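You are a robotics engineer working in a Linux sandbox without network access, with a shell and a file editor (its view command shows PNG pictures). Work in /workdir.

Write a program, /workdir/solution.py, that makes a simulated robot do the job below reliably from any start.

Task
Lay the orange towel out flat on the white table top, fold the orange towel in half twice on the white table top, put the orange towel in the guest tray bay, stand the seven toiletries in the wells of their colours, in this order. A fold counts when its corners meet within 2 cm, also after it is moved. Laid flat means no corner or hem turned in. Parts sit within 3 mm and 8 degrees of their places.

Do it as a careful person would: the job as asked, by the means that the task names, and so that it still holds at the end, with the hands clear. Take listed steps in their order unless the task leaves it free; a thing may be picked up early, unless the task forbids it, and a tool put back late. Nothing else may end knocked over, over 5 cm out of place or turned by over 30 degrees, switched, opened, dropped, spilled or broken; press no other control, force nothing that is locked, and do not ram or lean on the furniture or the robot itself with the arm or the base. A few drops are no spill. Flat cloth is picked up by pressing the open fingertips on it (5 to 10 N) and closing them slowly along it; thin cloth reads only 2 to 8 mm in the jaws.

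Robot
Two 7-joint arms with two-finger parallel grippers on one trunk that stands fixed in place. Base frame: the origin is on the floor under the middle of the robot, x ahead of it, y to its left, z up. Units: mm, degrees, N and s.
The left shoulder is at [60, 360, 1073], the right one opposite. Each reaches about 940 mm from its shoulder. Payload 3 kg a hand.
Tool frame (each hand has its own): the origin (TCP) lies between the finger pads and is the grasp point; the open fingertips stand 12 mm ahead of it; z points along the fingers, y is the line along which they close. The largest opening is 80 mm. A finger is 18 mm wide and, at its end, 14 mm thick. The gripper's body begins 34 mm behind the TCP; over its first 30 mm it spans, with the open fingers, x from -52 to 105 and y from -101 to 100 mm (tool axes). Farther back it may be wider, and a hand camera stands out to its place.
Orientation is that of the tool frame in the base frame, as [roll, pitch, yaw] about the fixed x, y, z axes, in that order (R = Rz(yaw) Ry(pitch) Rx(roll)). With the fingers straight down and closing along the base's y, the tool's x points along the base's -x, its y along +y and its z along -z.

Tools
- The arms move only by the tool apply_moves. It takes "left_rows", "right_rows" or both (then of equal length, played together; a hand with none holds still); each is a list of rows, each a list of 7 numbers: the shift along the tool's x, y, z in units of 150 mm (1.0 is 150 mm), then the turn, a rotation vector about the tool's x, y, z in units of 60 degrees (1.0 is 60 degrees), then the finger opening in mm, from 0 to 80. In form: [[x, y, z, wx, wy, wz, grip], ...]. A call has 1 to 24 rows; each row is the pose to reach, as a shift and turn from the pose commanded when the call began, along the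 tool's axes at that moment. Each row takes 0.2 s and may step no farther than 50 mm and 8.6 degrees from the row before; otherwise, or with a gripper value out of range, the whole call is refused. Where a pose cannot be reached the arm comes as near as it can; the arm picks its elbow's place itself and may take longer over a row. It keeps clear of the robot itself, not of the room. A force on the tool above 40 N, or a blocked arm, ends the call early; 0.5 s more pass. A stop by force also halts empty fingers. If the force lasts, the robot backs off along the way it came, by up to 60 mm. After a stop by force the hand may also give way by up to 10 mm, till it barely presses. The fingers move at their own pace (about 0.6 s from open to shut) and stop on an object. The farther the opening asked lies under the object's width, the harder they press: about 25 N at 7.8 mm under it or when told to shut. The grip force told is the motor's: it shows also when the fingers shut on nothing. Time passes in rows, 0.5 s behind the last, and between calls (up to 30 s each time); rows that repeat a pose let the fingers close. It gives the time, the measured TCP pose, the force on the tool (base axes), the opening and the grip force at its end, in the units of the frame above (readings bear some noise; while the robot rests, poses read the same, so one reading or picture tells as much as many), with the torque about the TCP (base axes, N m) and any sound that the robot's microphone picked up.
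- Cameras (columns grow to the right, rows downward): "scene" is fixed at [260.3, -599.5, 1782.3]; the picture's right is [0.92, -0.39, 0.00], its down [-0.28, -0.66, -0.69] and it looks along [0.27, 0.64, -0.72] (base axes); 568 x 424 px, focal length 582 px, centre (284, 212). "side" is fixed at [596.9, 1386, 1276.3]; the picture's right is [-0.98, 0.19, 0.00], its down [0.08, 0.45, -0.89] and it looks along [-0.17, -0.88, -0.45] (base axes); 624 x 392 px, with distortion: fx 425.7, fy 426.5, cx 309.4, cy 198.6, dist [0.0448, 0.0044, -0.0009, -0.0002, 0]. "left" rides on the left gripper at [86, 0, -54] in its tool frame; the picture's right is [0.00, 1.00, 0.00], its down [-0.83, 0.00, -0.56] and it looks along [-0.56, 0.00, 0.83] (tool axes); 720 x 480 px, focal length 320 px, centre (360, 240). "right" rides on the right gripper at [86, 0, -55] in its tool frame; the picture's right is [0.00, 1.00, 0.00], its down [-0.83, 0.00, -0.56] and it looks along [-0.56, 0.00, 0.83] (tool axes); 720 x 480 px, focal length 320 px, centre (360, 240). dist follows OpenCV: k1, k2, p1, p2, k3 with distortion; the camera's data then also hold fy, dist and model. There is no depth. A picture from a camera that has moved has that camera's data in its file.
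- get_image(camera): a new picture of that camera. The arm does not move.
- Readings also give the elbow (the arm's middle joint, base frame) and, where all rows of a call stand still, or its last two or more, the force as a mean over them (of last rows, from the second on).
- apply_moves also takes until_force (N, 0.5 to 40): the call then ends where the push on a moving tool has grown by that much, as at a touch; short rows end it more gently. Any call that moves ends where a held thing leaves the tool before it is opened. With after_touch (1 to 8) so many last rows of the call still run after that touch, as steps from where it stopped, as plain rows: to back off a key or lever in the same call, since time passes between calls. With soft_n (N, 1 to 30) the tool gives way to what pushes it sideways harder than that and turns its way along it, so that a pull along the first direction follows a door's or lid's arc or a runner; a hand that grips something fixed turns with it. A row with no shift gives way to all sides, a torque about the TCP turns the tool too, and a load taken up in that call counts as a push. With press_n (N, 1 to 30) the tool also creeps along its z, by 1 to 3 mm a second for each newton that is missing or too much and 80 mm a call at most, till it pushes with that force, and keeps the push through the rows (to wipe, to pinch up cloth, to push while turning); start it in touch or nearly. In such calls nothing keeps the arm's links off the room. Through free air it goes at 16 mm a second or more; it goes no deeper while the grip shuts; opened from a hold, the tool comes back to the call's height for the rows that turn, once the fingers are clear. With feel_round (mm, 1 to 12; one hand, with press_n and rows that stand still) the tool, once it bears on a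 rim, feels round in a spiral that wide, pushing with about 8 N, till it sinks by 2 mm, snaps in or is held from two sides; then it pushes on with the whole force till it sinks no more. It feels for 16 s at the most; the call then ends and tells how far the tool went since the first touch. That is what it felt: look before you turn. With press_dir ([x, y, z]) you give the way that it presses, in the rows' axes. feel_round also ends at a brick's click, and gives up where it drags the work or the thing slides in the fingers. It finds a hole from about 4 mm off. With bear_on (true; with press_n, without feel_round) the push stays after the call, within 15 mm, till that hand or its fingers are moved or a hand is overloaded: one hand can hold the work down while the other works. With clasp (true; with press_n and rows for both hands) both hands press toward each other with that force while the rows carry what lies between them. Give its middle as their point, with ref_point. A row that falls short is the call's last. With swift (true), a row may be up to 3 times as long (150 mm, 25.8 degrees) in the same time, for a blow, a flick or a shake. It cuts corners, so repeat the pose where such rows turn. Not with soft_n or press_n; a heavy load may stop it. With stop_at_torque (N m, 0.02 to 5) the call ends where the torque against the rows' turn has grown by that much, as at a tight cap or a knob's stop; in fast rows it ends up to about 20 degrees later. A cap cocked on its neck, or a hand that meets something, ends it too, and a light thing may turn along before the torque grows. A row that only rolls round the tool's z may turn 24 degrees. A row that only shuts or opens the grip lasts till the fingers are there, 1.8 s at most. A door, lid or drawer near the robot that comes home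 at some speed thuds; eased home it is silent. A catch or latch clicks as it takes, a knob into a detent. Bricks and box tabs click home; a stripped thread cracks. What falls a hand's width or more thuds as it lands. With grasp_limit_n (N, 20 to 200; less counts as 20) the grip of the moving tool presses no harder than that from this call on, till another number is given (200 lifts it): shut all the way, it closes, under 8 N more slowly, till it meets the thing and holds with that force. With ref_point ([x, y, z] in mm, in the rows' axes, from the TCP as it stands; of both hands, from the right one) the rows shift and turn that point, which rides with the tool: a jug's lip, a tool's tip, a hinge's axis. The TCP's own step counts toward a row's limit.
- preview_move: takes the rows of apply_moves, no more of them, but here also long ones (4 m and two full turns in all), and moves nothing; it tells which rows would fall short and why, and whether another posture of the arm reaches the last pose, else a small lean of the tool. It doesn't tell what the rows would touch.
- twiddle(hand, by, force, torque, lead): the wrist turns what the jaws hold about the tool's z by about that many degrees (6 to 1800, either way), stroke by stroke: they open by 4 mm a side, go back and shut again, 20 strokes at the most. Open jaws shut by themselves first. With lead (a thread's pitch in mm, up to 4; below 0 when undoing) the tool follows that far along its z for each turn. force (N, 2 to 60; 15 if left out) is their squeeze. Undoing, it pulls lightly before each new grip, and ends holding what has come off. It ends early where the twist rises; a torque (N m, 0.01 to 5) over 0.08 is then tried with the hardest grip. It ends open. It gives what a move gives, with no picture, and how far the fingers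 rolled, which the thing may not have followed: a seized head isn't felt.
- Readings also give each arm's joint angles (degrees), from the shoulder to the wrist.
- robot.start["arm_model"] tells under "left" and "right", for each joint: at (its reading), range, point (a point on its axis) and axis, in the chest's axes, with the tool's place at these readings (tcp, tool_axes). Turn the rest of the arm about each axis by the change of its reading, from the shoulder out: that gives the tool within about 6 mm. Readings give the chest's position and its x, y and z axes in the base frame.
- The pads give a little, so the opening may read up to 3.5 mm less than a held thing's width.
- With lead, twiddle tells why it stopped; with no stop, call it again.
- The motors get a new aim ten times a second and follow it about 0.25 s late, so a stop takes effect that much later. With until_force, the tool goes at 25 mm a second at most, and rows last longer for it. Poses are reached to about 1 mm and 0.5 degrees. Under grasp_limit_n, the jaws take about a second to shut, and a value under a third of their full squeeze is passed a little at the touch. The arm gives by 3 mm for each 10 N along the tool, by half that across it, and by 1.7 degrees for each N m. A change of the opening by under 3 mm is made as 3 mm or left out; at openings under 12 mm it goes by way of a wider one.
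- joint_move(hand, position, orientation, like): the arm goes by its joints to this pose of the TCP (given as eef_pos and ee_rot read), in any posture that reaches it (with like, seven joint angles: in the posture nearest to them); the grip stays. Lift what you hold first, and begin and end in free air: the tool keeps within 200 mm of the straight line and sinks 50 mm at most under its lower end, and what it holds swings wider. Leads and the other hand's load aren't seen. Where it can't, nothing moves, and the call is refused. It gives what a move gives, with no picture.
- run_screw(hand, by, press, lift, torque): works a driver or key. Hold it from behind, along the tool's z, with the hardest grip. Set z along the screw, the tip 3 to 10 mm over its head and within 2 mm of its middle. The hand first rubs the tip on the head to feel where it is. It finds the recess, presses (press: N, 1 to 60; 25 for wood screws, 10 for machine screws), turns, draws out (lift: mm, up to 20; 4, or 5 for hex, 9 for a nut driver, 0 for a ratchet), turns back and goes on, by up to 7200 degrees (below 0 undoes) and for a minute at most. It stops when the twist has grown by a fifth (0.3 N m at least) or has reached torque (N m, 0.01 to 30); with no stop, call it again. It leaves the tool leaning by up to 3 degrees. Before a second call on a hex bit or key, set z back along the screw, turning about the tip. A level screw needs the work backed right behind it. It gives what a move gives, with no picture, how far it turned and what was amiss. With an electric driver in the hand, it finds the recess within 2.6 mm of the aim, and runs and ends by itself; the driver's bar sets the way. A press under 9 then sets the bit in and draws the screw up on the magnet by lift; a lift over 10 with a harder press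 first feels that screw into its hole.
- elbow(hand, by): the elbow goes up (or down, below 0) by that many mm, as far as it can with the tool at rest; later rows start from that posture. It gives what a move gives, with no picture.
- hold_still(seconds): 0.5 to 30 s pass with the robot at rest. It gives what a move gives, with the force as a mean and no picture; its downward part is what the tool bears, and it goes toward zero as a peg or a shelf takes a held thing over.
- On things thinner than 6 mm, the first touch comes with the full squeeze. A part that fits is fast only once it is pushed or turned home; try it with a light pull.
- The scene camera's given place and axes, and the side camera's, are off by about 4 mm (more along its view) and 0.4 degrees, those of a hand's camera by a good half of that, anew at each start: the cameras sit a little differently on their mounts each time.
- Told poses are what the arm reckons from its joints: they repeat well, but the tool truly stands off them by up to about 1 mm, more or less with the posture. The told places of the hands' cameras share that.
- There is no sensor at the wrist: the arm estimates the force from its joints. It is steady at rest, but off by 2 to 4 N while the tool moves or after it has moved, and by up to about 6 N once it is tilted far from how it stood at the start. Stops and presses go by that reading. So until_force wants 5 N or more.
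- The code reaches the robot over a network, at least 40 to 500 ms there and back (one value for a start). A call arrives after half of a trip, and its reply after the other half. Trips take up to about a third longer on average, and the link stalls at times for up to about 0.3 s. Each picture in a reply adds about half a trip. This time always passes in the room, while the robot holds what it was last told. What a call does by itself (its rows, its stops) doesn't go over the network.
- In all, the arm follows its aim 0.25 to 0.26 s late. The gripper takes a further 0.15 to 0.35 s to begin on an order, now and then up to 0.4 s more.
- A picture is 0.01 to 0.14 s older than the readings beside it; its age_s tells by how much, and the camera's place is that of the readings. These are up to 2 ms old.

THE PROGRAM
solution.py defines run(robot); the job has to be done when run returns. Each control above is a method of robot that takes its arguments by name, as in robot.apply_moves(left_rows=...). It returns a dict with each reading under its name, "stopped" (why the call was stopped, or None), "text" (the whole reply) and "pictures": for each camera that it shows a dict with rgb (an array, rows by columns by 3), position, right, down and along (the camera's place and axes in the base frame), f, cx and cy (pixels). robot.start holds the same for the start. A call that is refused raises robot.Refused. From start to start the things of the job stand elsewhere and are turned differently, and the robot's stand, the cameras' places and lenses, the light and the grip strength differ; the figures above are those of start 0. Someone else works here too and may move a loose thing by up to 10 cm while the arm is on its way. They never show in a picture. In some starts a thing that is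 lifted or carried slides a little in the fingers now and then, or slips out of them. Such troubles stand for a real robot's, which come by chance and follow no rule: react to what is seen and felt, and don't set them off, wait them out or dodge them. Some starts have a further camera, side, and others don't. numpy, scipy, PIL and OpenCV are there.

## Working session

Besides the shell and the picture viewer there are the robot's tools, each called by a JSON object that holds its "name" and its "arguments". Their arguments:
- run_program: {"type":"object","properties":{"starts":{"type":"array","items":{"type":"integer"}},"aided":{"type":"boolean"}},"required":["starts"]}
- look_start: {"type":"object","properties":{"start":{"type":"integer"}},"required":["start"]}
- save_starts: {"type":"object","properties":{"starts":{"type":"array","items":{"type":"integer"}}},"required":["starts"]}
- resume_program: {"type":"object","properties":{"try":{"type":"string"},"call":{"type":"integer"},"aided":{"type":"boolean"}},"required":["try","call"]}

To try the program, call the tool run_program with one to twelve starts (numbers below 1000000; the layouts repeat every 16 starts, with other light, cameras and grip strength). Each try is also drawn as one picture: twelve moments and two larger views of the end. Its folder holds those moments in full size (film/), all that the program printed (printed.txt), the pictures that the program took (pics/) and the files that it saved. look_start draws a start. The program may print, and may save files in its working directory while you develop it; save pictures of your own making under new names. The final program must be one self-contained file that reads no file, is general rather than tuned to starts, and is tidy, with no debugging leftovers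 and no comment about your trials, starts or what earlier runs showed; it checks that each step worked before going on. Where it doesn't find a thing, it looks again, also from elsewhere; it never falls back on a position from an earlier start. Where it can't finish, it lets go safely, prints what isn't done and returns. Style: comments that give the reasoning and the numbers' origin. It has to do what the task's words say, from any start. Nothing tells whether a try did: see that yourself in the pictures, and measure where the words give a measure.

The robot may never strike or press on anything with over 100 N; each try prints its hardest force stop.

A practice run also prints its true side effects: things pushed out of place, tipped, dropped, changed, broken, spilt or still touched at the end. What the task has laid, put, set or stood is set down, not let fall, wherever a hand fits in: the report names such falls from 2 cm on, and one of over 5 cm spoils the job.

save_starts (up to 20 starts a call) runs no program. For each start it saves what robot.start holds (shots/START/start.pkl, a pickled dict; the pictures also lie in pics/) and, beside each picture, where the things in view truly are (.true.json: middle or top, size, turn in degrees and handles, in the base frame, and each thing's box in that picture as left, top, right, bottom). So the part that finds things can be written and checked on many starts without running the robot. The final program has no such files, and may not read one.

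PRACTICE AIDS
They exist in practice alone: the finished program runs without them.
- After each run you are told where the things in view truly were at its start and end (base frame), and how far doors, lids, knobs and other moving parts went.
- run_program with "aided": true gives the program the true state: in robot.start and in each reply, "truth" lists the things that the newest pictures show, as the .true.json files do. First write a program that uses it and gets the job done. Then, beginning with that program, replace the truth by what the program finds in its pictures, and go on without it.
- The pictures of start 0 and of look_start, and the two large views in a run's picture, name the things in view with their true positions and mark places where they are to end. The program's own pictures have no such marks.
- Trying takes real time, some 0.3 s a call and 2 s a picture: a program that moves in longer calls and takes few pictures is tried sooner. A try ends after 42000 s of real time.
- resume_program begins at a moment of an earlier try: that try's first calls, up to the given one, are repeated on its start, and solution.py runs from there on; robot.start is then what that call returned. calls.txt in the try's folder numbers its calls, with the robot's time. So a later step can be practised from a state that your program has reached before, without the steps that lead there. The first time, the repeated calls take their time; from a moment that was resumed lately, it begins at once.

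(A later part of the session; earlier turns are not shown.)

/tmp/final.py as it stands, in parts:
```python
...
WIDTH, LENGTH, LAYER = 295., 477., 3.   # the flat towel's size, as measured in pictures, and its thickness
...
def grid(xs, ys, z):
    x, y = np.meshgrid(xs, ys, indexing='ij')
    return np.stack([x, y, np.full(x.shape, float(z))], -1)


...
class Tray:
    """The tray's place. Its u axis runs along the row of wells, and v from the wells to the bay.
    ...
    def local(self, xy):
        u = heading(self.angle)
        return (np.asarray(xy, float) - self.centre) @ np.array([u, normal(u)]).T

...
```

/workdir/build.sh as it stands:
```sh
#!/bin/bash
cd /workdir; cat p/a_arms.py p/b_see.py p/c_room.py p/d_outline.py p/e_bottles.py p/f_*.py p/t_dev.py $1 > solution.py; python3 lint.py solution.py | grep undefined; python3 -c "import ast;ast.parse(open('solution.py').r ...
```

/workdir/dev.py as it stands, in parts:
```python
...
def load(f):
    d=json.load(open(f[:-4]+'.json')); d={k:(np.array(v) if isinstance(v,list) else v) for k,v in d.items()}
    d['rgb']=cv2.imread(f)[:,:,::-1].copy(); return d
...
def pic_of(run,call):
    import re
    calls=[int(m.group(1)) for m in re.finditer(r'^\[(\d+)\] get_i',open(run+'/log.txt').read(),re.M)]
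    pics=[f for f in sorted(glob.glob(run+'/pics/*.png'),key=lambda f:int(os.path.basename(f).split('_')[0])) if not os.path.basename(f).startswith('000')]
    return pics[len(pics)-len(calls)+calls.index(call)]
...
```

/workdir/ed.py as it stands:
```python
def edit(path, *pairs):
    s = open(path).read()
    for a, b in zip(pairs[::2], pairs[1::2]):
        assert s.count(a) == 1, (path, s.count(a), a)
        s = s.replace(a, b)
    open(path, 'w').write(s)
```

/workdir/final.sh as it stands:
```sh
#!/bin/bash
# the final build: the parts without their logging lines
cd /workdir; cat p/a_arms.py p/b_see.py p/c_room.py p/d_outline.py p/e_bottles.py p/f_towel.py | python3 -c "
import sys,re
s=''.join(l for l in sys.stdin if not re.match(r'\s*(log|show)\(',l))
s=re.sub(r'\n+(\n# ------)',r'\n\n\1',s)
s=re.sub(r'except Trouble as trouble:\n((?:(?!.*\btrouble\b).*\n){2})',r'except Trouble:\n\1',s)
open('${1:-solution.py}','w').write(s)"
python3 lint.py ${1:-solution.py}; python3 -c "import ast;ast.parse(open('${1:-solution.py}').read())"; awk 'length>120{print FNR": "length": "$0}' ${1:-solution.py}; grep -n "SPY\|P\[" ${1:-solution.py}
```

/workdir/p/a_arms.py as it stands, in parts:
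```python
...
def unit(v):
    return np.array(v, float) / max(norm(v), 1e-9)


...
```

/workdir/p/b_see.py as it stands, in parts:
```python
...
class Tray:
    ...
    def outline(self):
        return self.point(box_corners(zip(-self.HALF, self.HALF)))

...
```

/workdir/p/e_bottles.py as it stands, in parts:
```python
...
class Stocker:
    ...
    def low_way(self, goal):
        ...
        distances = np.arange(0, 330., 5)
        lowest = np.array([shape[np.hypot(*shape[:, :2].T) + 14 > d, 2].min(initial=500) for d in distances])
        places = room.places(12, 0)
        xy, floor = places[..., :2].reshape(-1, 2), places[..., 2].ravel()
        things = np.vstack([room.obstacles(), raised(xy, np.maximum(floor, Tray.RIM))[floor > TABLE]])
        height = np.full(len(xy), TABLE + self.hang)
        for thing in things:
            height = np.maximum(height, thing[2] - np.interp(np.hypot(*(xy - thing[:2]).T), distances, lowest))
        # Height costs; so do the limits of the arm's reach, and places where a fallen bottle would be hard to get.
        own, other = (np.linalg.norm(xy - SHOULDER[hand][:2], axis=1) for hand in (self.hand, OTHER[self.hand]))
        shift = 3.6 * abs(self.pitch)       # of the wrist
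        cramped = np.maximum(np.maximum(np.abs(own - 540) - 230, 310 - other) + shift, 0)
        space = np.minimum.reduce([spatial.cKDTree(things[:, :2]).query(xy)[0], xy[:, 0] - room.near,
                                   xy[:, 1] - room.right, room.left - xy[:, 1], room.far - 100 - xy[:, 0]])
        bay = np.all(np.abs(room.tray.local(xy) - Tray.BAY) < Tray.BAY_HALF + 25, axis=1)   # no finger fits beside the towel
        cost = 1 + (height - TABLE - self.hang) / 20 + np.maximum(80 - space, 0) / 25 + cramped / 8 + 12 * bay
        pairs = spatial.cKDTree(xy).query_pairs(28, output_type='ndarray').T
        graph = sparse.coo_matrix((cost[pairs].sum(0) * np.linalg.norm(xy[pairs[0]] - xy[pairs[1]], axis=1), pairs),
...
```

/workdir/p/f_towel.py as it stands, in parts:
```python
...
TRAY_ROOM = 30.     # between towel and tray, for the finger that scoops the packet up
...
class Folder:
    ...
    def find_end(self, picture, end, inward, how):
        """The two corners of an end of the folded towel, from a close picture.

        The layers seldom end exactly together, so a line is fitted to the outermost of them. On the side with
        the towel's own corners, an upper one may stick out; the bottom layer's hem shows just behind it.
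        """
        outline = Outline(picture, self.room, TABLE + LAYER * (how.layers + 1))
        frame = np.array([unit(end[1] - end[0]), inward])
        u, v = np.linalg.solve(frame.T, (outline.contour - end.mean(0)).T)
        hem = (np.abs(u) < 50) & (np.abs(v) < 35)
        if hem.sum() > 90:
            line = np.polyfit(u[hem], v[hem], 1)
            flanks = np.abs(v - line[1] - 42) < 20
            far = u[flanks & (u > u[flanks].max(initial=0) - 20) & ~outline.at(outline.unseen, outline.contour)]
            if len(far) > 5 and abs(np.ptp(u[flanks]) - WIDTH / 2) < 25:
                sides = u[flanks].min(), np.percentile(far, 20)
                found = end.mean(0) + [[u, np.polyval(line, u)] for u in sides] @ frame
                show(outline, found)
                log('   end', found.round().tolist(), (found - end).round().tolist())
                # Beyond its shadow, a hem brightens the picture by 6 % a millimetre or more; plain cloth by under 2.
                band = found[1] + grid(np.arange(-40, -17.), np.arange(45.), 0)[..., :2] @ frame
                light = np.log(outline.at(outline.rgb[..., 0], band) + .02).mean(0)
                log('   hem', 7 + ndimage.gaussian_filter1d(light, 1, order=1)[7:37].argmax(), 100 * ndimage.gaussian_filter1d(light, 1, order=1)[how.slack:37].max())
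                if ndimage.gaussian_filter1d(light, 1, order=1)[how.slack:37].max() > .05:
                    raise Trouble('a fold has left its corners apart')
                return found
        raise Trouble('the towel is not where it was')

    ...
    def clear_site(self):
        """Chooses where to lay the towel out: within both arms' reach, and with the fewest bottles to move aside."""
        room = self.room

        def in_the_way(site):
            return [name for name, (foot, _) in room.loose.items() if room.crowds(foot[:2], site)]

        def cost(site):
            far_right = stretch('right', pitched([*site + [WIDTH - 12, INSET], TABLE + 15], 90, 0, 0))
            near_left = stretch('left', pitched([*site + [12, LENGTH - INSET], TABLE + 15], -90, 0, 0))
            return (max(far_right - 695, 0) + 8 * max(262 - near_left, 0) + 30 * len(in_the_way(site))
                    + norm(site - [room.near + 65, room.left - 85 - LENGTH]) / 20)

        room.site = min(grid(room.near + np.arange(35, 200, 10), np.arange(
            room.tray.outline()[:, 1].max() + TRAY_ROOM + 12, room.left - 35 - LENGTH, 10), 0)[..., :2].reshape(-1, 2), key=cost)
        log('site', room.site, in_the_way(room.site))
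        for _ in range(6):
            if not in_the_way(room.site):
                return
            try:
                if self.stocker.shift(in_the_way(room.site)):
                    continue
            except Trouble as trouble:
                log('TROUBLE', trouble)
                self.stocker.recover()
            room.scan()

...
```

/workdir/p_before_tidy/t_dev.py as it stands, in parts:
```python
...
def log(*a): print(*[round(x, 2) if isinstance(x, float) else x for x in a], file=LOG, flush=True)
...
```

```bash
cd /workdir && cat > ref3.py <<'E'
import sys,re,glob,json,types,numpy as np
from dev import load,pic_of
src=''.join(open(f'p/{n}.py').read() for n in ('a_arms','b_see','c_room','d_outline','e_bottles','f_towel'))
H=[]
G={'log':lambda*a:H.append(a[1:]) if a[0]=='   hem' else 0,'show':lambda*a:0}; exec(src,G); unit=G['unit']; R=[]
for d in sorted(sum((glob.glob(f'runs/{r}_start*') for r in sys.argv[1:]),[])):
  txt=open(d+'/log.txt').read()
  for m in re.finditer(r'^RESULT flat \d+ [^\n]*? (\[\[[^\n]*?\]\])\n(?:(?!^RESULT).)*^RESULT fold1 \d+ 0 .*? (\[\[.*?\]\])\n(.*?)^RESULT (fold2|fail) \d+ 0 .*? (\[\[.*?\]\])(.*?)^RESULT',txt,re.M|re.S):
    F=np.array(json.loads(m[1]),float); i=np.argsort(F[:,1]); r=sorted(i[:2],key=lambda j:-F[j,0]); l=sorted(i[2:],key=lambda j:-F[j,0]); L=[r[0],r[1],l[1],l[0]]
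    A=np.array(json.loads(m[2]),float)[L]; B=np.array(json.loads(m[5]),float)[L]
    E=re.findall(r'^\[(\d+)\] get_i[^\n]*\n(?:     [^\n]*\n)*   outline[^\n]*\n   end (\[\[.*?\]\]) (\[\[.*?\]\])',m[3]+m[6],re.M)
    for k,(n,f,df) in enumerate(E[:3]):
        old=np.array(json.loads(f)); end=old-np.array(json.loads(df)); along=unit((A[3]-A[0])[:2]); inward=-along if k==0 else along
        c=end.mean(0); me=types.SimpleNamespace(room=types.SimpleNamespace(near=c[0]-100,far=c[0]+150,right=c[1]-300,left=c[1]+300))
        H.clear(); res='ok'
        try: G["Folder"].find_end(me,G['Picture'](load(pic_of(d,int(n)))),end,inward,G['PACKET' if k==2 else 'STRIP'])
        except G["Trouble"] as t: res=str(t)
        dv=[(A[2]-A[3])[:2]@inward,(A[1]-A[0])[:2]@inward,(B[3,:2]@inward-(B[:,:2]@inward).min())][k]
        if H: R.append((k,d[5:],dv,*H[0],res))
for k in range(3):
    for r in sorted([r for r in R if r[0]==k],key=lambda r:-r[4])[:12]: print('%d %s dv %.0f at %d str %.1f %s'%r)
print(len(R))
E
python3 ref3.py 078 083 084 085 086
```

```text
0 084_start160 dv 22 at 22 str 10.8 a fold has left its corners apart
0 086_start189 dv 23 at 20 str 8.1 a fold has left its corners apart
0 078_start129 dv 20 at 16 str 7.9 a fold has left its corners apart
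0 078_start142 dv 18 at 14 str 7.3 a fold has left its corners apart
0 078_start134 dv 17 at 13 str 2.1 ok
0 084_start163 dv 13 at 10 str 1.5 ok
0 084_start174 dv 12 at 8 str 1.3 ok
0 083_start157 dv 7 at 31 str 1.2 ok
0 083_start156 dv 11 at 9 str 1.1 ok
0 086_start178 dv 12 at 8 str 1.1 ok
0 078_start130 dv 11 at 7 str 1.1 ok
0 085_start180 dv 13 at 9 str 1.1 ok
1 086_start189 dv 14 at 12 str 1.8 ok
1 084_start167 dv 2 at 31 str 1.5 ok
1 078_start140 dv 2 at 15 str 1.4 ok
1 083_start158 dv 2 at 30 str 1.3 ok
1 086_start188 dv 5 at 18 str 1.3 ok
1 084_start172 dv -1 at 16 str 1.2 ok
1 083_start156 dv 4 at 17 str 1.2 ok
1 085_start183 dv 3 at 30 str 1.2 ok
1 084_start162 dv 3 at 21 str 1.1 ok
1 086_start178 dv 6 at 30 str 1.1 ok
1 084_start169 dv -1 at 23 str 1.1 ok
1 083_start164 dv 1 at 29 str 1.0 ok
2 078_start141 dv 3 at 7 str 1.7 ok
2 084_start163 dv 12 at 10 str 1.6 ok
2 086_start193 dv 8 at 12 str 1.5 ok
2 086_start185 dv 6 at 7 str 1.5 ok
2 083_start165 dv 10 at 16 str 1.5 ok
2 084_start162 dv 9 at 8 str 1.4 ok
2 084_start170 dv 6 at 10 str 1.4 ok
2 083_start165 dv 8 at 15 str 1.4 ok
2 085_start208 dv 7 at 11 str 1.4 ok
2 083_start152 dv 7 at 13 str 1.4 ok
2 084_start168 dv 8 at 10 str 1.3 ok
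2 078_start142 dv 3 at 7 str 1.3 ok
216
```

```bash
cd /workdir && sed -i 's/\[how.slack:37\].max() > .05:/[how.slack:37].max() > .045:/; s/by 6 % a millimetre or more; plain cloth by under 2\./by 7 % a millimetre or more; plain cloth by 2./' p/f_towel.py && ./final.sh /tmp/final.py; ./build.sh p/t_full.py; cat p/t_full.py p/t_dev.py
```

```text
unused half in finger_boxes
unused last in plan
unused i in plan
unused rest in move
unused share in mount
unused masks in find
unused i in find
unused foot in edges
unused top in edges
unused x in survey
unused y in survey
unused height in survey
unused run in __init__
unused obstacles in holds
unused harms in choose
unused points in find_corners
unused across in near_pinches
unused along in fold_lengthwise
unused line in sweep
unused ends in sweep
once Exception
1198: 125:         bay = np.all(np.abs(room.tray.local(xy) - Tray.BAY) < Tray.BAY_HALF + 25, axis=1)   # no finger fits beside the towel
1625: 129:             room.tray.outline()[:, 1].max() + TRAY_ROOM + 12, room.left - 35 - LENGTH, 10), 0)[..., :2].reshape(-1, 2), key=cost)
739:        score = self.match(picture, feet, UP[None], .7, (0, 2)) * (1 - wooden)
def spread_of(tag):
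    T = SPY[0].truth.get('orange towel')
    if T is None: return log('STAGE', tag, SPY[0].n)
    K = np.array(T['own_corners'], float)
    d = np.linalg.norm(K[:, None, :2] - K[None, :, :2], axis=-1); d = np.sort(d[np.triu_indices(4, 1)]).round().astype(int).tolist()
    log('RESULT', tag, SPY[0].n, 0, T['lies_open'] if tag == 'flat' else d[:2] if tag == 'fold1' else d[-1], K.astype(int).tolist())
def hook(name, tag):
    f = getattr(Folder, name)
    def g(*a, **k):
        try: r = f(*a, **k)
        except Trouble:
            spread_of('bay' if tag in ('bay', None) else 'fail'); raise
        tag and spread_of(tag); return r
    setattr(Folder, name, g)
for name, tag in (('lay_flat', 'flat'), ('fold_lengthwise', 'fold1'), ('fold_across', 'fold2'), ('check_packet', 'bay'), ('carry', None)): hook(name, tag)
final_run = run
def run(robot):
    SPY[0] = Spy(robot)
    try: final_run(SPY[0])
    except Exception as e:
        log(traceback.format_exc()); print('CRASH', repr(e))

# ---- development only
import time, traceback
np.set_printoptions(precision=1, suppress=True, linewidth=250)
LOG = open('log.txt', 'w')
def log(*a): print(*[round(x, 2) if isinstance(x, float) else x for x in a], file=LOG, flush=True)
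class Spy:
    def __init__(s, robot): s.r = robot; s.n = 0; s.truth = {t['name']: t for t in robot.start.get('truth', [])}; s.Refused = robot.Refused; s.start = robot.start
    def __getattr__(s, name):
        def call(**k):
            t = time.time(); r = getattr(s.r, name)(**k); s.n += 1
            hs = [h for h in HANDS if (h + '_rows' in k or k.get('hand') == h) and h + '_eef_pos' in r]
            o = [f'[{s.n}] {name[:5]} {time.time() - t:.0f}s t={r.get("time")}', {a: b for a, b in k.items() if 'rows' not in a and 'dir' not in a} or '']
            for h in hs: o += [h[0].upper(), np.array(r[h + '_eef_pos']), np.array(r[h + '_ee_rot']).round(), 'F', np.array(r[h + '_ft_force']), 'gap', r[h + '_finger_gap'], np.round(r[h + '_joint angles']).astype(int)]
            log(*o, (r.get('stopped') or '').split(';')[0][11:])
            for t in r.get('truth', []):
                old = s.truth.get(t['name']); s.truth[t['name']] = t
                if t['name'] == 'orange towel':
                    if old is None or old['own_corners'] != t['own_corners']: log('     TRUTH', np.array(t['own_corners']).astype(int).tolist(), t['lies_open'], t['top_z'])
                elif old and 'centre' in old and 'centre' in t and 'towel' not in t['name'] and 'pyjama' not in t['name'] and norm(np.subtract(old['centre'], t['centre'])) > 1.5: log('     TRUTH', t['name'], t['centre'], t.get('tilt'))
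            return r
        return call
def report(room):
    T = room.arms.robot.truth
    log('edges', room.near, room.far, room.right, room.left, 'tray', room.tray.centre, room.tray.angle, 'bare', room.bare_wall[[0, -1]] if len(room.bare_wall) else None, room.bare_wall[np.nonzero(np.diff(room.bare_wall) > 11)[0][:, None] + [0, 1]])
    for n, (xy, ax) in room.loose.items():
        t = [v for k, v in T.items() if k.startswith(n) and 'table' not in k]
        log('   ', n, xy, ax, xy[:2] - t[0]['centre'][:2] if t else '')
SHOWN = [0]; SPY = [None]
def show(o, pts=()):
    spy = SPY[0]
    im = np.ascontiguousarray(np.clip(o.rgb * 200, 0, 255).astype(np.uint8)[..., ::-1])
    f = lambda p: tuple((np.array(p[:2]) - o.origin)[::-1].round().astype(int).tolist())
    for k in o.corners:
        cv2.circle(im, f(k.point), 6, (0, 255, 0), 1); cv2.putText(im, '%.0f/%.1f' % (k.angle, k.bend), f(k.point), 0, .6, (255, 0, 0), 2)
    for q in list(pts) + spy.truth.get('orange towel', {}).get('own_corners', []): cv2.circle(im, f(q), 3, (255, 0, 255), -1)
    lo = max(int(o.centre[1] - o.origin[1]) - 350, 0); lo = min(lo, im.shape[1] - 700)
    cv2.imwrite('o_%03d.jpg' % spy.n, im[:520, lo:lo + 700])
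    log('   outline', o.centre, 'area', o.area, o.whole, [(k.point.round().tolist(), round(k.angle), round(float(k.bend), 1)) for k in o.corners])
```

```bash
cd /workdir && python3 - <<'E'
from ed import edit
edit('p/e_bottles.py', """        bay = np.all(np.abs(room.tray.local(xy) - Tray.BAY) < Tray.BAY_HALF + 25, axis=1)   # no finger fits beside the towel
""", """        bay = np.all(np.abs(room.tray.local(xy) - Tray.BAY) < Tray.BAY_HALF + 25, axis=1)
""",
"""        # Height costs; so do the limits of the arm's reach, and places where a fallen bottle would be hard to get.
""","""        # Height costs; so do the limits of the arm's reach, and places where a fallen bottle would be hard to get:
        # near other things, near the table's edges and, worst of all, between the towel and the bay's walls.
""")
edit('p/f_towel.py', """        room.site = min(grid(room.near + np.arange(35, 200, 10), np.arange(
            room.tray.outline()[:, 1].max() + TRAY_ROOM + 12, room.left - 35 - LENGTH, 10), 0)[..., :2].reshape(-1, 2), key=cost)
""", """        ys = np.arange(room.tray.outline()[:, 1].max() + TRAY_ROOM + 12, room.left - 35 - LENGTH, 10)
        room.site = min(grid(room.near + np.arange(35, 200, 10), ys, 0)[..., :2].reshape(-1, 2), key=cost)
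""")
E
./final.sh /tmp/final.py | grep -v unused; ./build.sh p/t_full.py; wc -l /tmp/final.py
```

```text
once Exception
739:        score = self.match(picture, feet, UP[None], .7, (0, 2)) * (1 - wooden)
2062 /tmp/final.py
```

{"name": "run_program", "arguments": {"starts": [194,195,196,197,198,199,200,201,202,203,204,205], "aided": true}}

```text
start 194: the program ran to its end; ended at 911 s after 333 calls; force stops 0; side effects: none; picture: runs/087_start194/film.png
truly, at the start (base frame, mm): orange towel middle [484.0, 142.0, 763.0], its own corners [[437.0, 98.0, 743.0], [525.0, 34.0, 745.0], [534.0, 290.0, 744.0], [413.0, 103.0, 769.0]], 25% lying open; white table top top [565.0, 40.0, 740.0], turned -90.0 degrees; guest tray bay top [440.0, -218.0, 746.0], turned -90.0 degrees; green shampoo miniature middle [712.0, 6.0, 782.0], turned -133.0 degrees; yellow conditioner miniature middle [801.0, -187.0, 782.0], turned 49.0 degrees; blue shower gel miniature middle [690.0, -220.0, 777.0], turned 156.0 degrees; pink body lotion miniature middle [605.0, -490.0, 777.0], turned 99.0 degrees; purple bath foam miniature middle [830.0, -397.0, 785.0], turned -3.0 degrees; white hand wash miniature middle [547.0, -37.0, 779.0], turned -98.0 degrees; red face cream pot middle [719.0, -88.0, 765.0], turned -111.0 degrees; bamboo guest tray middle [440.0, -250.0, 753.0], turned -90.0 degrees; hand towel middle [832.0, -6.0, 965.0], its own corners [[837.0, -146.0, 828.0], [844.0, 134.0, 835.0], [824.0, 126.0, 853.0], [824.0, -144.0, 859.0]], 8% lying open
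truly, at the end (base frame, mm): orange towel middle [441.0, -214.0, 758.0], its own corners [[562.0, -146.0, 749.0], [558.0, -146.0, 754.0], [561.0, -150.0, 760.0], [555.0, -143.0, 773.0]], 26% lying open; guest tray bay top [440.0, -218.0, 746.0], turned -90.0 degrees; green shampoo miniature middle [575.0, -368.0, 788.0], turned -134.0 degrees; yellow conditioner miniature middle [530.0, -368.0, 788.0], turned -20.0 degrees; blue shower gel miniature middle [485.0, -368.0, 783.0], turned -164.0 degrees; pink body lotion miniature middle [440.0, -368.0, 783.0], turned 99.0 degrees; purple bath foam miniature middle [395.0, -367.0, 790.0], turned 47.0 degrees; white hand wash miniature middle [350.0, -367.0, 785.0], turned -78.0 degrees; red face cream pot middle [305.0, -368.0, 771.0], turned 119.0 degrees; folded pyjama top middle [487.0, 793.0, 771.0], turned -89.0 degrees; folded pyjama top middle [490.0, 797.0, 750.0], turned -91.0 degrees

start 195: the program ran to its end; ended at 660 s after 255 calls; force stops 0; side effects: none; picture: runs/087_start195/film.png
truly, at the start (base frame, mm): orange towel middle [516.0, 138.0, 760.0], its own corners [[472.0, 92.0, 743.0], [566.0, 33.0, 743.0], [570.0, 287.0, 744.0], [370.0, 145.0, 743.0]], 28% lying open; white table top top [665.0, -60.0, 740.0], turned -90.0 degrees; guest tray bay top [540.0, -318.0, 746.0], turned -90.0 degrees; green shampoo miniature middle [726.0, -159.0, 782.0], turned -86.0 degrees; yellow conditioner miniature middle [851.0, -419.0, 782.0], turned 165.0 degrees; blue shower gel miniature middle [804.0, -509.0, 777.0], turned 176.0 degrees; pink body lotion miniature middle [779.0, -266.0, 777.0], turned 24.0 degrees; purple bath foam miniature middle [597.0, -134.0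, 785.0], turned -25.0 degrees; white hand wash miniature middle [806.0, 4.0, 779.0], turned 126.0 degrees; red face cream pot middle [760.0, -107.0, 765.0], turned -13.0 degrees; hand towel middle [932.0, -105.0, 965.0], its own corners [[937.0, -246.0, 828.0], [944.0, 35.0, 835.0], [924.0, 27.0, 853.0], [924.0, -244.0, 859.0]], 8% lying open
truly, at the end (base frame, mm): orange towel middle [541.0, -315.0, 760.0], its own corners [[654.0, -244.0, 755.0], [659.0, -242.0, 749.0], [648.0, -239.0, 768.0], [649.0, -237.0, 761.0]], 26% lying open; white table top top [665.0, -60.0, 740.0], turned -90.0 degrees; guest tray bay top [540.0, -318.0, 746.0], turned -90.0 degrees; green shampoo miniature middle [675.0, -467.0, 788.0], turned -97.0 degrees; yellow conditioner miniature middle [629.0, -468.0, 788.0], turned -155.0 degrees; blue shower gel miniature middle [585.0, -468.0, 783.0], turned -154.0 degrees; pink body lotion miniature middle [540.0, -468.0, 783.0], turned 24.0 degrees; purple bath foam miniature middle [496.0, -468.0, 790.0], turned -66.0 degrees; white hand wash miniature middle [451.0, -467.0, 785.0], turned -104.0 degrees; red face cream pot middle [405.0, -467.0, 771.0], turned -23.0 degrees; folded pyjama top middle [587.0, 693.0, 771.0], turned -89.0 degrees; folded pyjama top middle [590.0, 698.0, 750.0], turned -91.0 degrees

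start 196: the program ran to its end; ended at 765 s after 307 calls; force stops 0; side effects: none; picture: runs/087_start196/film.png
truly, at the start (base frame, mm): orange towel middle [546.0, 115.0, 761.0], its own corners [[492.0, 69.0, 743.0], [594.0, 17.0, 743.0], [602.0, 267.0, 744.0], [427.0, 85.0, 743.0]], 27% lying open; white table top top [615.0, -10.0, 740.0], turned -90.0 degrees; guest tray bay top [490.0, -268.0, 746.0], turned -90.0 degrees; green shampoo miniature middle [695.0, -14.0, 782.0], turned -179.0 degrees; yellow conditioner miniature middle [671.0, -111.0, 782.0], turned 55.0 degrees; blue shower gel miniature middle [787.0, -311.0, 777.0], turned 160.0 degrees; pink body lotion miniature middle [589.0, -523.0, 777.0], turned 6.0 degrees; purple bath foam miniature middle [720.0, 45.0, 785.0], turned 2.0 degrees; white hand wash miniature middle [787.0, 58.0, 779.0], turned -153.0 degrees; red face cream pot middle [774.0, -204.0, 765.0], turned -80.0 degrees; bamboo guest tray middle [490.0, -300.0, 753.0], turned -90.0 degrees; hand towel middle [882.0, -56.0, 965.0], its own corners [[887.0, -196.0, 828.0], [894.0, 84.0, 835.0], [874.0, 76.0, 853.0], [874.0, -194.0, 859.0]], 8% lying open
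truly, at the end (base frame, mm): orange towel middle [496.0, -269.0, 759.0], its own corners [[606.0, -201.0, 754.0], [605.0, -190.0, 749.0], [599.0, -190.0, 775.0], [610.0, -205.0, 758.0]], 26% lying open; white table top top [615.0, -10.0, 740.0], turned -90.0 degrees; guest tray bay top [490.0, -268.0, 746.0], turned -90.0 degrees; green shampoo miniature middle [625.0, -418.0, 788.0], turned 161.0 degrees; yellow conditioner miniature middle [580.0, -417.0, 788.0], turned 95.0 degrees; blue shower gel miniature middle [535.0, -417.0, 783.0], turned 160.0 degrees; pink body lotion miniature middle [490.0, -417.0, 783.0], turned 6.0 degrees; purple bath foam miniature middle [445.0, -418.0, 790.0], turned 80.0 degrees; white hand wash miniature middle [399.0, -418.0, 785.0], turned -2.0 degrees; red face cream pot middle [354.0, -419.0, 771.0], turned 40.0 degrees; folded pyjama top middle [537.0, 743.0, 771.0], turned -89.0 degrees; folded pyjama top middle [540.0, 747.0, 750.0], turned -91.0 degrees

start 197: the program ran to its end; ended at 1182 s after 471 calls; force stops 0; side effects: none; picture: runs/087_start197/film.png
truly, at the start (base frame, mm): orange towel middle [497.0, 103.0, 764.0], its own corners [[428.0, 78.0, 743.0], [514.0, -4.0, 743.0], [567.0, 233.0, 743.0], [391.0, 96.0, 743.0]], 24% lying open; white table top top [565.0, 40.0, 740.0], turned -90.0 degrees; guest tray bay top [440.0, -218.0, 746.0], turned -90.0 degrees; green shampoo miniature middle [753.0, -338.0, 782.0], turned -30.0 degrees; yellow conditioner miniature middle [803.0, -104.0, 782.0], turned -153.0 degrees; blue shower gel miniature middle [732.0, 40.0, 777.0], turned 66.0 degrees; pink body lotion miniature middle [702.0, -223.0, 777.0], turned -153.0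 degrees; purple bath foam miniature middle [773.0, -182.0, 785.0], turned -51.0 degrees; white hand wash miniature middle [596.0, -59.0, 779.0], turned -47.0 degrees; red face cream pot middle [818.0, -257.0, 765.0], turned 159.0 degrees; bamboo guest tray middle [440.0, -250.0, 753.0], turned -90.0 degrees; hand towel middle [832.0, -6.0, 965.0], its own corners [[837.0, -146.0, 828.0], [844.0, 135.0, 835.0], [824.0, 127.0, 853.0], [824.0, -144.0, 859.0]], 8% lying open
truly, at the end (base frame, mm): orange towel middle [442.0, -219.0, 760.0], its own corners [[563.0, -156.0, 760.0], [556.0, -145.0, 767.0], [562.0, -152.0, 749.0], [561.0, -153.0, 755.0]], 26% lying open; white table top top [565.0, 40.0, 740.0], turned -90.0 degrees; guest tray bay top [440.0, -218.0, 746.0], turned -90.0 degrees; green shampoo miniature middle [575.0, -368.0, 788.0], turned 0.0 degrees; yellow conditioner miniature middle [530.0, -368.0, 788.0], turned -143.0 degrees; blue shower gel miniature middle [484.0, -367.0, 783.0], turned 106.0 degrees; pink body lotion miniature middle [440.0, -368.0, 783.0], turned -163.0 degrees; purple bath foam miniature middle [394.0, -368.0, 790.0], turned -23.0 degrees; white hand wash miniature middle [350.0, -368.0, 785.0], turned -27.0 degrees; red face cream pot middle [305.0, -368.0, 771.0], turned -81.0 degrees; folded pyjama top middle [487.0, 793.0, 771.0], turned -89.0 degrees; folded pyjama top middle [490.0, 798.0, 750.0], turned -91.0 degrees
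Starting the towel over, since the corners have come apart.

start 198: the program ran to its end; ended at 484 s after 220 calls; force stops 0; side effects: none; picture: runs/087_start198/film.png
truly, at the start (base frame, mm): orange towel middle [567.0, 155.0, 758.0], its own corners [[503.0, 119.0, 743.0], [579.0, 35.0, 743.0], [664.0, 288.0, 744.0], [428.0, 244.0, 744.0]], 32% lying open; white table top top [665.0, -60.0, 740.0], turned -90.0 degrees; guest tray bay top [540.0, -318.0, 746.0], turned -90.0 degrees; green shampoo miniature middle [929.0, -421.0, 782.0], turned -33.0 degrees; yellow conditioner miniature middle [826.0, -351.0, 782.0], turned 142.0 degrees; blue shower gel miniature middle [820.0, -219.0, 777.0], turned -80.0 degrees; pink body lotion miniature middle [745.0, -366.0, 777.0], turned 168.0 degrees; purple bath foam miniature middle [738.0, -484.0, 785.0], turned -38.0 degrees; white hand wash miniature middle [706.0, -134.0, 779.0], turned -15.0 degrees; red face cream pot middle [831.0, -423.0, 765.0], turned 140.0 degrees; bamboo guest tray middle [540.0, -350.0, 753.0], turned -90.0 degrees; hand towel middle [932.0, -105.0, 965.0], its own corners [[937.0, -246.0, 828.0], [944.0, 35.0, 835.0], [924.0, 27.0, 853.0], [924.0, -244.0, 859.0]], 8% lying open
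truly, at the end (base frame, mm): orange towel middle [540.0, -314.0, 759.0], its own corners [[658.0, -252.0, 749.0], [658.0, -249.0, 755.0], [661.0, -247.0, 761.0], [654.0, -244.0, 773.0]], 27% lying open; white table top top [665.0, -60.0, 740.0], turned -90.0 degrees; guest tray bay top [540.0, -318.0, 746.0], turned -90.0 degrees; green shampoo miniature middle [675.0, -467.0, 788.0], turned -13.0 degrees; yellow conditioner miniature middle [630.0, -468.0, 788.0], turned 142.0 degrees; blue shower gel miniature middle [585.0, -468.0, 783.0], turned -121.0 degrees; pink body lotion miniature middle [540.0, -467.0, 783.0], turned 138.0 degrees; purple bath foam miniature middle [494.0, -468.0, 790.0], turned 3.0 degrees; white hand wash miniature middle [450.0, -468.0, 785.0], turned 29.0 degrees; red face cream pot middle [405.0, -467.0, 771.0], turned 140.0 degrees; folded pyjama top middle [587.0, 693.0, 771.0], turned -89.0 degrees; folded pyjama top middle [590.0, 698.0, 750.0], turned -91.0 degrees

start 199: the program ran to its end; ended at 1034 s after 391 calls; force stops 0; side effects: none; picture: runs/087_start199/film.png
truly, at the start (base frame, mm): orange towel middle [614.0, 132.0, 762.0], its own corners [[567.0, 91.0, 743.0], [654.0, 28.0, 746.0], [674.0, 274.0, 744.0], [499.0, 113.0, 747.0]], 25% lying open; white table top top [665.0, 40.0, 740.0], turned -90.0 degrees; guest tray bay top [540.0, -218.0, 746.0], turned -90.0 degrees; green shampoo miniature middle [776.0, -479.0, 782.0], turned 21.0 degrees; yellow conditioner miniature middle [830.0, -80.0, 782.0], turned -157.0 degrees; blue shower gel miniature middle [708.0, -464.0, 777.0], turned -96.0 degrees; pink body lotion miniature middle [887.0, -230.0, 777.0], turned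 -93.0 degrees; purple bath foam miniature middle [627.0, -34.0, 785.0], turned -129.0 degrees; white hand wash miniature middle [833.0, -169.0, 779.0], turned 66.0 degrees; red face cream pot middle [844.0, -293.0, 765.0], turned 17.0 degrees
truly, at the end (base frame, mm): orange towel middle [540.0, -214.0, 759.0], its own corners [[657.0, -145.0, 754.0], [653.0, -145.0, 749.0], [654.0, -142.0, 769.0], [655.0, -139.0, 759.0]], 26% lying open; white table top top [665.0, 40.0, 740.0], turned -90.0 degrees; guest tray bay top [540.0, -218.0, 746.0], turned -90.0 degrees; green shampoo miniature middle [675.0, -368.0, 788.0], turned 21.0 degrees; yellow conditioner miniature middle [629.0, -368.0, 788.0], turned -116.0 degrees; blue shower gel miniature middle [586.0, -367.0, 783.0], turned -79.0 degrees; pink body lotion miniature middle [540.0, -368.0, 783.0], turned -93.0 degrees; purple bath foam miniature middle [495.0, -367.0, 790.0], turned -170.0 degrees; white hand wash miniature middle [450.0, -368.0, 785.0], turned -24.0 degrees; red face cream pot middle [405.0, -368.0, 771.0], turned -61.0 degrees; folded pyjama top middle [587.0, 793.0, 771.0], turned -89.0 degrees; folded pyjama top middle [590.0, 798.0, 750.0], turned -91.0 degrees

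start 200: the program ran to its end; ended at 970 s after 394 calls; force stops 0; side effects: none; picture: runs/087_start200/film.png
truly, at the start (base frame, mm): orange towel middle [489.0, 142.0, 761.0], its own corners [[402.0, 111.0, 743.0], [507.0, 34.0, 743.0], [617.0, 247.0, 743.0], [377.0, 255.0, 744.0]], 28% lying open; white table top top [615.0, -60.0, 740.0], turned -90.0 degrees; guest tray bay top [490.0, -318.0, 746.0], turned -90.0 degrees; green shampoo miniature middle [695.0, -290.0, 782.0], turned 138.0 degrees; yellow conditioner miniature middle [801.0, -334.0, 782.0], turned -166.0 degrees; blue shower gel miniature middle [737.0, -470.0, 777.0], turned 0.0 degrees; pink body lotion miniature middle [712.0, -64.0, 777.0], turned 33.0 degrees; purple bath foam miniature middle [696.0, -402.0, 785.0], turned 43.0 degrees; white hand wash miniature middle [754.0, 17.0, 779.0], turned -45.0 degrees; red face cream pot middle [862.0, -495.0, 765.0], turned 133.0 degrees; bamboo guest tray middle [490.0, -350.0, 753.0], turned -90.0 degrees
truly, at the end (base frame, mm): orange towel middle [493.0, -317.0, 760.0], its own corners [[615.0, -247.0, 749.0], [608.0, -251.0, 755.0], [612.0, -255.0, 762.0], [603.0, -247.0, 774.0]], 25% lying open; white table top top [615.0, -60.0, 740.0], turned -90.0 degrees; guest tray bay top [490.0, -318.0, 746.0], turned -90.0 degrees; green shampoo miniature middle [625.0, -468.0, 788.0], turned 67.0 degrees; yellow conditioner miniature middle [580.0, -468.0, 788.0], turned -166.0 degrees; blue shower gel miniature middle [535.0, -468.0, 783.0], turned -66.0 degrees; pink body lotion miniature middle [491.0, -467.0, 783.0], turned 33.0 degrees; purple bath foam miniature middle [445.0, -468.0, 790.0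], turned 84.0 degrees; white hand wash miniature middle [400.0, -467.0, 785.0], turned -5.0 degrees; red face cream pot middle [355.0, -468.0, 771.0], turned -137.0 degrees; folded pyjama top middle [537.0, 693.0, 771.0], turned -89.0 degrees; folded pyjama top middle [540.0, 698.0, 750.0], turned -91.0 degrees; bamboo guest tray middle [490.0, -350.0, 753.0], turned -90.0 degrees

start 201: the program ran to its end; ended at 540 s after 237 calls; force stops 0; side effects: none; picture: runs/087_start201/film.png
truly, at the start (base frame, mm): orange towel middle [511.0, 182.0, 760.0], its own corners [[444.0, 150.0, 743.0], [528.0, 68.0, 743.0], [594.0, 318.0, 744.0], [397.0, 205.0, 769.0]], 28% lying open; white table top top [615.0, -10.0, 740.0], turned -90.0 degrees; guest tray bay top [490.0, -268.0, 746.0], turned -90.0 degrees; green shampoo miniature middle [718.0, -147.0, 782.0], turned 12.0 degrees; yellow conditioner miniature middle [623.0, -101.0, 782.0], turned 28.0 degrees; blue shower gel miniature middle [706.0, -87.0, 777.0], turned 73.0 degrees; pink body lotion miniature middle [783.0, -281.0, 777.0], turned -7.0 degrees; purple bath foam miniature middle [753.0, -488.0, 785.0], turned 145.0 degrees; white hand wash miniature middle [695.0, -252.0, 779.0], turned -70.0 degrees; red face cream pot middle [791.0, -223.0, 765.0], turned 129.0 degrees; bamboo guest tray middle [490.0, -300.0, 753.0], turned -90.0 degrees; hand towel middle [882.0, -56.0, 965.0], its own corners [[887.0, -196.0, 828.0], [894.0, 85.0, 835.0], [874.0, 77.0, 853.0], [874.0, -194.0, 859.0]], 8% lying open
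truly, at the end (base frame, mm): orange towel middle [491.0, -266.0, 763.0], its own corners [[603.0, -194.0, 756.0], [601.0, -198.0, 750.0], [603.0, -192.0, 770.0], [602.0, -194.0, 761.0]], 25% lying open; white table top top [615.0, -10.0, 740.0], turned -90.0 degrees; guest tray bay top [490.0, -268.0, 746.0], turned -90.0 degrees; green shampoo miniature middle [625.0, -417.0, 788.0], turned 2.0 degrees; yellow conditioner miniature middle [580.0, -417.0, 788.0], turned 27.0 degrees; blue shower gel miniature middle [536.0, -418.0, 783.0], turned 113.0 degrees; pink body lotion miniature middle [490.0, -417.0, 783.0], turned -78.0 degrees; purple bath foam miniature middle [445.0, -417.0, 790.0], turned 104.0 degrees; white hand wash miniature middle [400.0, -417.0, 785.0], turned -49.0 degrees; red face cream pot middle [355.0, -418.0, 771.0], turned -110.0 degrees; folded pyjama top middle [537.0, 743.0, 771.0], turned -89.0 degrees; folded pyjama top middle [540.0, 748.0, 750.0], turned -91.0 degrees

start 202: the program ran to its end; ended at 617 s after 241 calls; force stops 0; side effects: none; picture: runs/087_start202/film.png
truly, at the start (base frame, mm): orange towel middle [689.0, 70.0, 762.0], its own corners [[625.0, 47.0, 743.0], [682.0, -41.0, 744.0], [805.0, 195.0, 744.0], [581.0, 97.0, 763.0]], 27% lying open; white table top top [715.0, -60.0, 740.0], turned -90.0 degrees; guest tray bay top [590.0, -318.0, 746.0], turned -90.0 degrees; green shampoo miniature middle [793.0, -366.0, 782.0], turned -135.0 degrees; yellow conditioner miniature middle [883.0, -309.0, 782.0], turned 124.0 degrees; blue shower gel miniature middle [889.0, -125.0, 777.0], turned 74.0 degrees; pink body lotion miniature middle [838.0, -206.0, 777.0], turned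 -99.0 degrees; purple bath foam miniature middle [856.0, -440.0, 785.0], turned -33.0 degrees; white hand wash miniature middle [716.0, -174.0, 779.0], turned -153.0 degrees; red face cream pot middle [788.0, -58.0, 765.0], turned 176.0 degrees; bamboo guest tray middle [590.0, -350.0, 753.0], turned -90.0 degrees
truly, at the end (base frame, mm): orange towel middle [597.0, -316.0, 758.0], its own corners [[707.0, -240.0, 755.0], [706.0, -235.0, 749.0], [707.0, -241.0, 770.0], [709.0, -238.0, 760.0]], 26% lying open; white table top top [715.0, -60.0, 740.0], turned -90.0 degrees; guest tray bay top [590.0, -318.0, 746.0], turned -90.0 degrees; green shampoo miniature middle [725.0, -467.0, 788.0], turned -135.0 degrees; yellow conditioner miniature middle [681.0, -468.0, 788.0], turned 135.0 degrees; blue shower gel miniature middle [635.0, -469.0, 783.0], turned -26.0 degrees; pink body lotion miniature middle [590.0, -468.0, 783.0], turned -69.0 degrees; purple bath foam miniature middle [545.0, -468.0, 790.0], turned 17.0 degrees; white hand wash miniature middle [500.0, -467.0, 785.0], turned -153.0 degrees; red face cream pot middle [455.0, -467.0, 771.0], turned 176.0 degrees; folded pyjama top middle [637.0, 693.0, 771.0], turned -89.0 degrees; folded pyjama top middle [640.0, 697.0, 750.0], turned -91.0 degrees

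start 203: the program ran to its end; ended at 590 s after 266 calls; force stops 0; side effects: none; picture: runs/087_start203/film.png
truly, at the start (base frame, mm): orange towel middle [479.0, 157.0, 759.0], its own corners [[443.0, 102.0, 743.0], [538.0, 50.0, 747.0], [512.0, 310.0, 744.0], [312.0, 180.0, 744.0]], 33% lying open; white table top top [615.0, -60.0, 740.0], turned -90.0 degrees; guest tray bay top [490.0, -318.0, 746.0], turned -90.0 degrees; green shampoo miniature middle [600.0, -561.0, 782.0], turned 118.0 degrees; yellow conditioner miniature middle [744.0, -355.0, 782.0], turned 34.0 degrees; blue shower gel miniature middle [877.0, -425.0, 777.0], turned 71.0 degrees; pink body lotion miniature middle [846.0, -256.0, 777.0], turned -168.0 degrees; purple bath foam miniature middle [680.0, -150.0, 785.0], turned -50.0 degrees; white hand wash miniature middle [732.0, 17.0, 779.0], turned -22.0 degrees; red face cream pot middle [699.0, -80.0, 765.0], turned 75.0 degrees; hand towel middle [882.0, -106.0, 965.0], its own corners [[887.0, -246.0, 828.0], [894.0, 35.0, 835.0], [874.0, 27.0, 853.0], [874.0, -244.0, 859.0]], 8% lying open
truly, at the end (base frame, mm): orange towel middle [495.0, -318.0, 760.0], its own corners [[612.0, -241.0, 751.0], [612.0, -254.0, 756.0], [612.0, -252.0, 762.0], [604.0, -251.0, 771.0]], 26% lying open; white table top top [615.0, -60.0, 740.0], turned -90.0 degrees; guest tray bay top [490.0, -318.0, 746.0], turned -90.0 degrees; green shampoo miniature middle [625.0, -468.0, 788.0], turned -172.0 degrees; yellow conditioner miniature middle [580.0, -468.0, 788.0], turned 34.0 degrees; blue shower gel miniature middle [535.0, -468.0, 783.0], turned 60.0 degrees; pink body lotion miniature middle [491.0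, -468.0, 783.0], turned -178.0 degrees; purple bath foam miniature middle [444.0, -469.0, 790.0], turned -9.0 degrees; white hand wash miniature middle [400.0, -467.0, 785.0], turned 18.0 degrees; red face cream pot middle [355.0, -469.0, 771.0], turned 175.0 degrees; folded pyjama top middle [537.0, 693.0, 771.0], turned -89.0 degrees; folded pyjama top middle [540.0, 698.0, 750.0], turned -91.0 degrees; bamboo guest tray middle [490.0, -350.0, 753.0], turned -90.0 degrees

start 204: the program ran to its end; ended at 723 s after 299 calls; force stops 0; side effects: none; picture: runs/087_start204/film.png
truly, at the start (base frame, mm): orange towel middle [539.0, 75.0, 762.0], its own corners [[493.0, 35.0, 743.0], [581.0, -29.0, 745.0], [590.0, 216.0, 744.0], [442.0, 21.0, 763.0]], 25% lying open; white table top top [665.0, -60.0, 740.0], turned -90.0 degrees; guest tray bay top [540.0, -318.0, 746.0], turned -90.0 degrees; green shampoo miniature middle [674.0, -573.0, 782.0], turned 14.0 degrees; yellow conditioner miniature middle [757.0, -154.0, 782.0], turned 55.0 degrees; blue shower gel miniature middle [686.0, -147.0, 777.0], turned -107.0 degrees; pink body lotion miniature middle [743.0, -497.0, 777.0], turned 142.0 degrees; purple bath foam miniature middle [905.0, -315.0, 785.0], turned 106.0 degrees; white hand wash miniature middle [944.0, -400.0, 779.0], turned -50.0 degrees; red face cream pot middle [791.0, -253.0, 765.0], turned -125.0 degrees; bamboo guest tray middle [540.0, -350.0, 753.0], turned -90.0 degrees; hand towel middle [932.0, -105.0, 965.0], its own corners [[937.0, -246.0, 828.0], [944.0, 35.0, 835.0], [924.0, 27.0, 853.0], [924.0, -244.0, 859.0]], 8% lying open
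truly, at the end (base frame, mm): orange towel middle [541.0, -313.0, 758.0], its own corners [[657.0, -239.0, 755.0], [652.0, -233.0, 749.0], [648.0, -242.0, 774.0], [658.0, -241.0, 761.0]], 26% lying open; white table top top [665.0, -60.0, 740.0], turned -90.0 degrees; guest tray bay top [540.0, -318.0, 746.0], turned -90.0 degrees; green shampoo miniature middle [676.0, -468.0, 788.0], turned 64.0 degrees; yellow conditioner miniature middle [631.0, -468.0, 788.0], turned 55.0 degrees; blue shower gel miniature middle [586.0, -467.0, 783.0], turned -67.0 degrees; pink body lotion miniature middle [540.0, -467.0, 783.0], turned 142.0 degrees; purple bath foam miniature middle [495.0, -468.0, 790.0], turned 108.0 degrees; white hand wash miniature middle [451.0, -467.0, 785.0], turned -47.0 degrees; red face cream pot middle [405.0, -468.0, 771.0], turned -104.0 degrees; folded pyjama top middle [587.0, 693.0, 771.0], turned -89.0 degrees; folded pyjama top middle [590.0, 698.0, 750.0], turned -91.0 degrees

start 205: the program ran to its end; ended at 554 s after 252 calls; force stops 0; side effects: none; picture: runs/087_start205/film.png
truly, at the start (base frame, mm): orange towel middle [437.0, 68.0, 761.0], its own corners [[392.0, 23.0, 743.0], [488.0, -34.0, 743.0], [490.0, 213.0, 743.0], [302.0, 36.0, 743.0]], 26% lying open; white table top top [565.0, -60.0, 740.0], turned -90.0 degrees; guest tray bay top [440.0, -318.0, 746.0], turned -90.0 degrees; green shampoo miniature middle [531.0, -156.0, 782.0], turned -26.0 degrees; yellow conditioner miniature middle [736.0, -282.0, 782.0], turned 133.0 degrees; blue shower gel miniature middle [674.0, -188.0, 777.0], turned -104.0 degrees; pink body lotion miniature middle [644.0, -401.0, 777.0],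 turned -47.0 degrees; purple bath foam miniature middle [639.0, -243.0, 785.0], turned -13.0 degrees; white hand wash miniature middle [827.0, -463.0, 779.0], turned 36.0 degrees; red face cream pot middle [671.0, -116.0, 765.0], turned 155.0 degrees; hand towel middle [832.0, -106.0, 965.0], its own corners [[837.0, -246.0, 828.0], [844.0, 35.0, 835.0], [824.0, 27.0, 853.0], [824.0, -244.0, 859.0]], 8% lying open; bamboo guest tray middle [440.0, -350.0, 753.0], turned -90.0 degrees
truly, at the end (base frame, mm): orange towel middle [438.0, -313.0, 759.0], its own corners [[552.0, -251.0, 755.0], [557.0, -250.0, 749.0], [552.0, -245.0, 772.0], [563.0, -248.0, 759.0]], 26% lying open; white table top top [565.0, -60.0, 740.0], turned -90.0 degrees; guest tray bay top [440.0, -318.0, 746.0], turned -90.0 degrees; green shampoo miniature middle [575.0, -468.0, 788.0], turned 13.0 degrees; yellow conditioner miniature middle [530.0, -468.0, 788.0], turned 134.0 degrees; blue shower gel miniature middle [485.0, -467.0, 783.0], turned -64.0 degrees; pink body lotion miniature middle [441.0, -468.0, 783.0], turned -47.0 degrees; purple bath foam miniature middle [395.0, -468.0, 790.0], turned 15.0 degrees; white hand wash miniature middle [350.0, -467.0, 785.0], turned -34.0 degrees; red face cream pot middle [305.0, -468.0, 771.0], turned -96.0 degrees; folded pyjama top middle [487.0, 693.0, 771.0], turned -89.0 degrees; folded pyjama top middle [490.0, 698.0, 750.0], turned -91.0 degrees; bamboo guest tray middle [440.0, -350.0, 753.0], turned -90.0 degrees
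```

```bash
cd /workdir && python3 st.py 087
```

```text
087/194 flat@149 f1@167 R(+4 +5) L(-2 -12) | fold2@183 (+4 -5)(+2 -2)(+5 -11) =12 | bay@205 (+0 -4)(-4 -1)(+3 -7) =9 gap 13.5 12.2
      / no clear way to grasp the yellow bottle
087/195 flat@93 f1@111 R(+0 +5) L(+7 -11) | fold2@127 (+2 -4)(+7 -8)(+0 -10) =11 | bay@146 (-2 -5)(+5 -10)(+3 -11) =11 gap 13.3 12.0
      / the fingers missed the towel
087/196 flat@102 f1@120 R(+1 +5) L(-3 -7) | fold2@140 (+4 -5)(+0 -1)(+5 -10) =11 | bay@159 (-11 +1)(-15 +5)(+0 -6) =19 gap 12.8 10.9
087/197 flat@71 f1@93 R(+1 +3) L(+5 -10) | fold2@109 (+3 -3)(+5 -4)(+1 -6) =6 | bay@127 (-12 +15)(-6 +14)(-10 +16) =19 gap 14.8 2.8
087/197 flat@256 f1@278 R(+1 +4) L(-2 -13) | fold2@294 (+4 -4)(+3 -3)(+7 -10) =12 | bay@315 (-1 -1)(-4 +1)(+7 -6) =13 gap 14.0 12.4
      / the corners have come apart / the fingers missed the towel / no clear way to grasp the yellow bottle
087/198 flat@53 f1@71 R(+5 +3) L(+2 -11) | fold2@87 (+6 -2)(+8 +0)(+8 -8) =11 | bay@106 (+3 +0)(+5 +3)(+8 -4) =9 gap 14.5 12.7
087/199 flat@72 f1@90 R(+1 +4) L(+5 -11) | fold2@106 (+3 -4)(+9 -7)(+4 -8) =11 | bay@127 (+0 +4)(+6 +2)(+3 +1) =6 gap 14.4 19.9
      / a bottle slipped in the fingers / a bottle slipped in the fingers / the lying white bottle cannot be grasped / a bottle slipped in the fingers / a bottle slipped in the fingers
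087/200 flat@146 f1@164 R(+3 +8) L(+0 -12) | fold2@180 (+3 -7)(+3 -2)(+3 -9) =9 | bay@198 (-4 -7)(-8 -3)(+0 -12) =12 gap 15.2 0.0
      / a bottle slipped in the fingers / a bottle slipped in the fingers / the lying green bottle cannot be grasped / a bottle slipped in the fingers / a bottle slipped in the fingers
087/201 flat@79 f1@97 R(+2 +2) L(+2 -13) | fold2@113 (+4 -1)(+6 -5)(+4 -7) =8 | bay@131 (+4 +2)(+4 +1)(+6 +2) =6 gap 12.9 11.7
087/202 flat@68 f1@86 R(+1 +5) L(+6 -11) | fold2@102 (+3 -5)(+4 -4)(-1 -7) =7 | bay@120 (-5 +1)(-3 +3)(-6 +1) =6 gap 14.2 12.5
087/203 flat@93 f1@111 R(+6 +4) L(+3 -15) | fold2@130 (+7 -3)(+10 -3)(+7 -8) =11 | bay@149 (-13 +0)(-11 +0)(-10 -7) =13 gap 12.2 10.8
087/204 flat@90 f1@108 R(-2 +2) L(+5 -11) | fold2@125 (+1 -2)(+0 -2)(-5 -7) =9 | bay@144 (-6 +5)(-8 +6)(-9 -4) =10 gap 14.6 0.0
      / a bottle slipped in the fingers / a bottle slipped in the fingers
087/205 flat@75 f1@93 R(-2 +6) L(+5 -13) | fold2@112 (+2 -6)(+4 -1)(+1 -6) =6 | bay@131 (-1 -5)(+2 +6)(+5 -5) =11 gap 12.9 11.3
```

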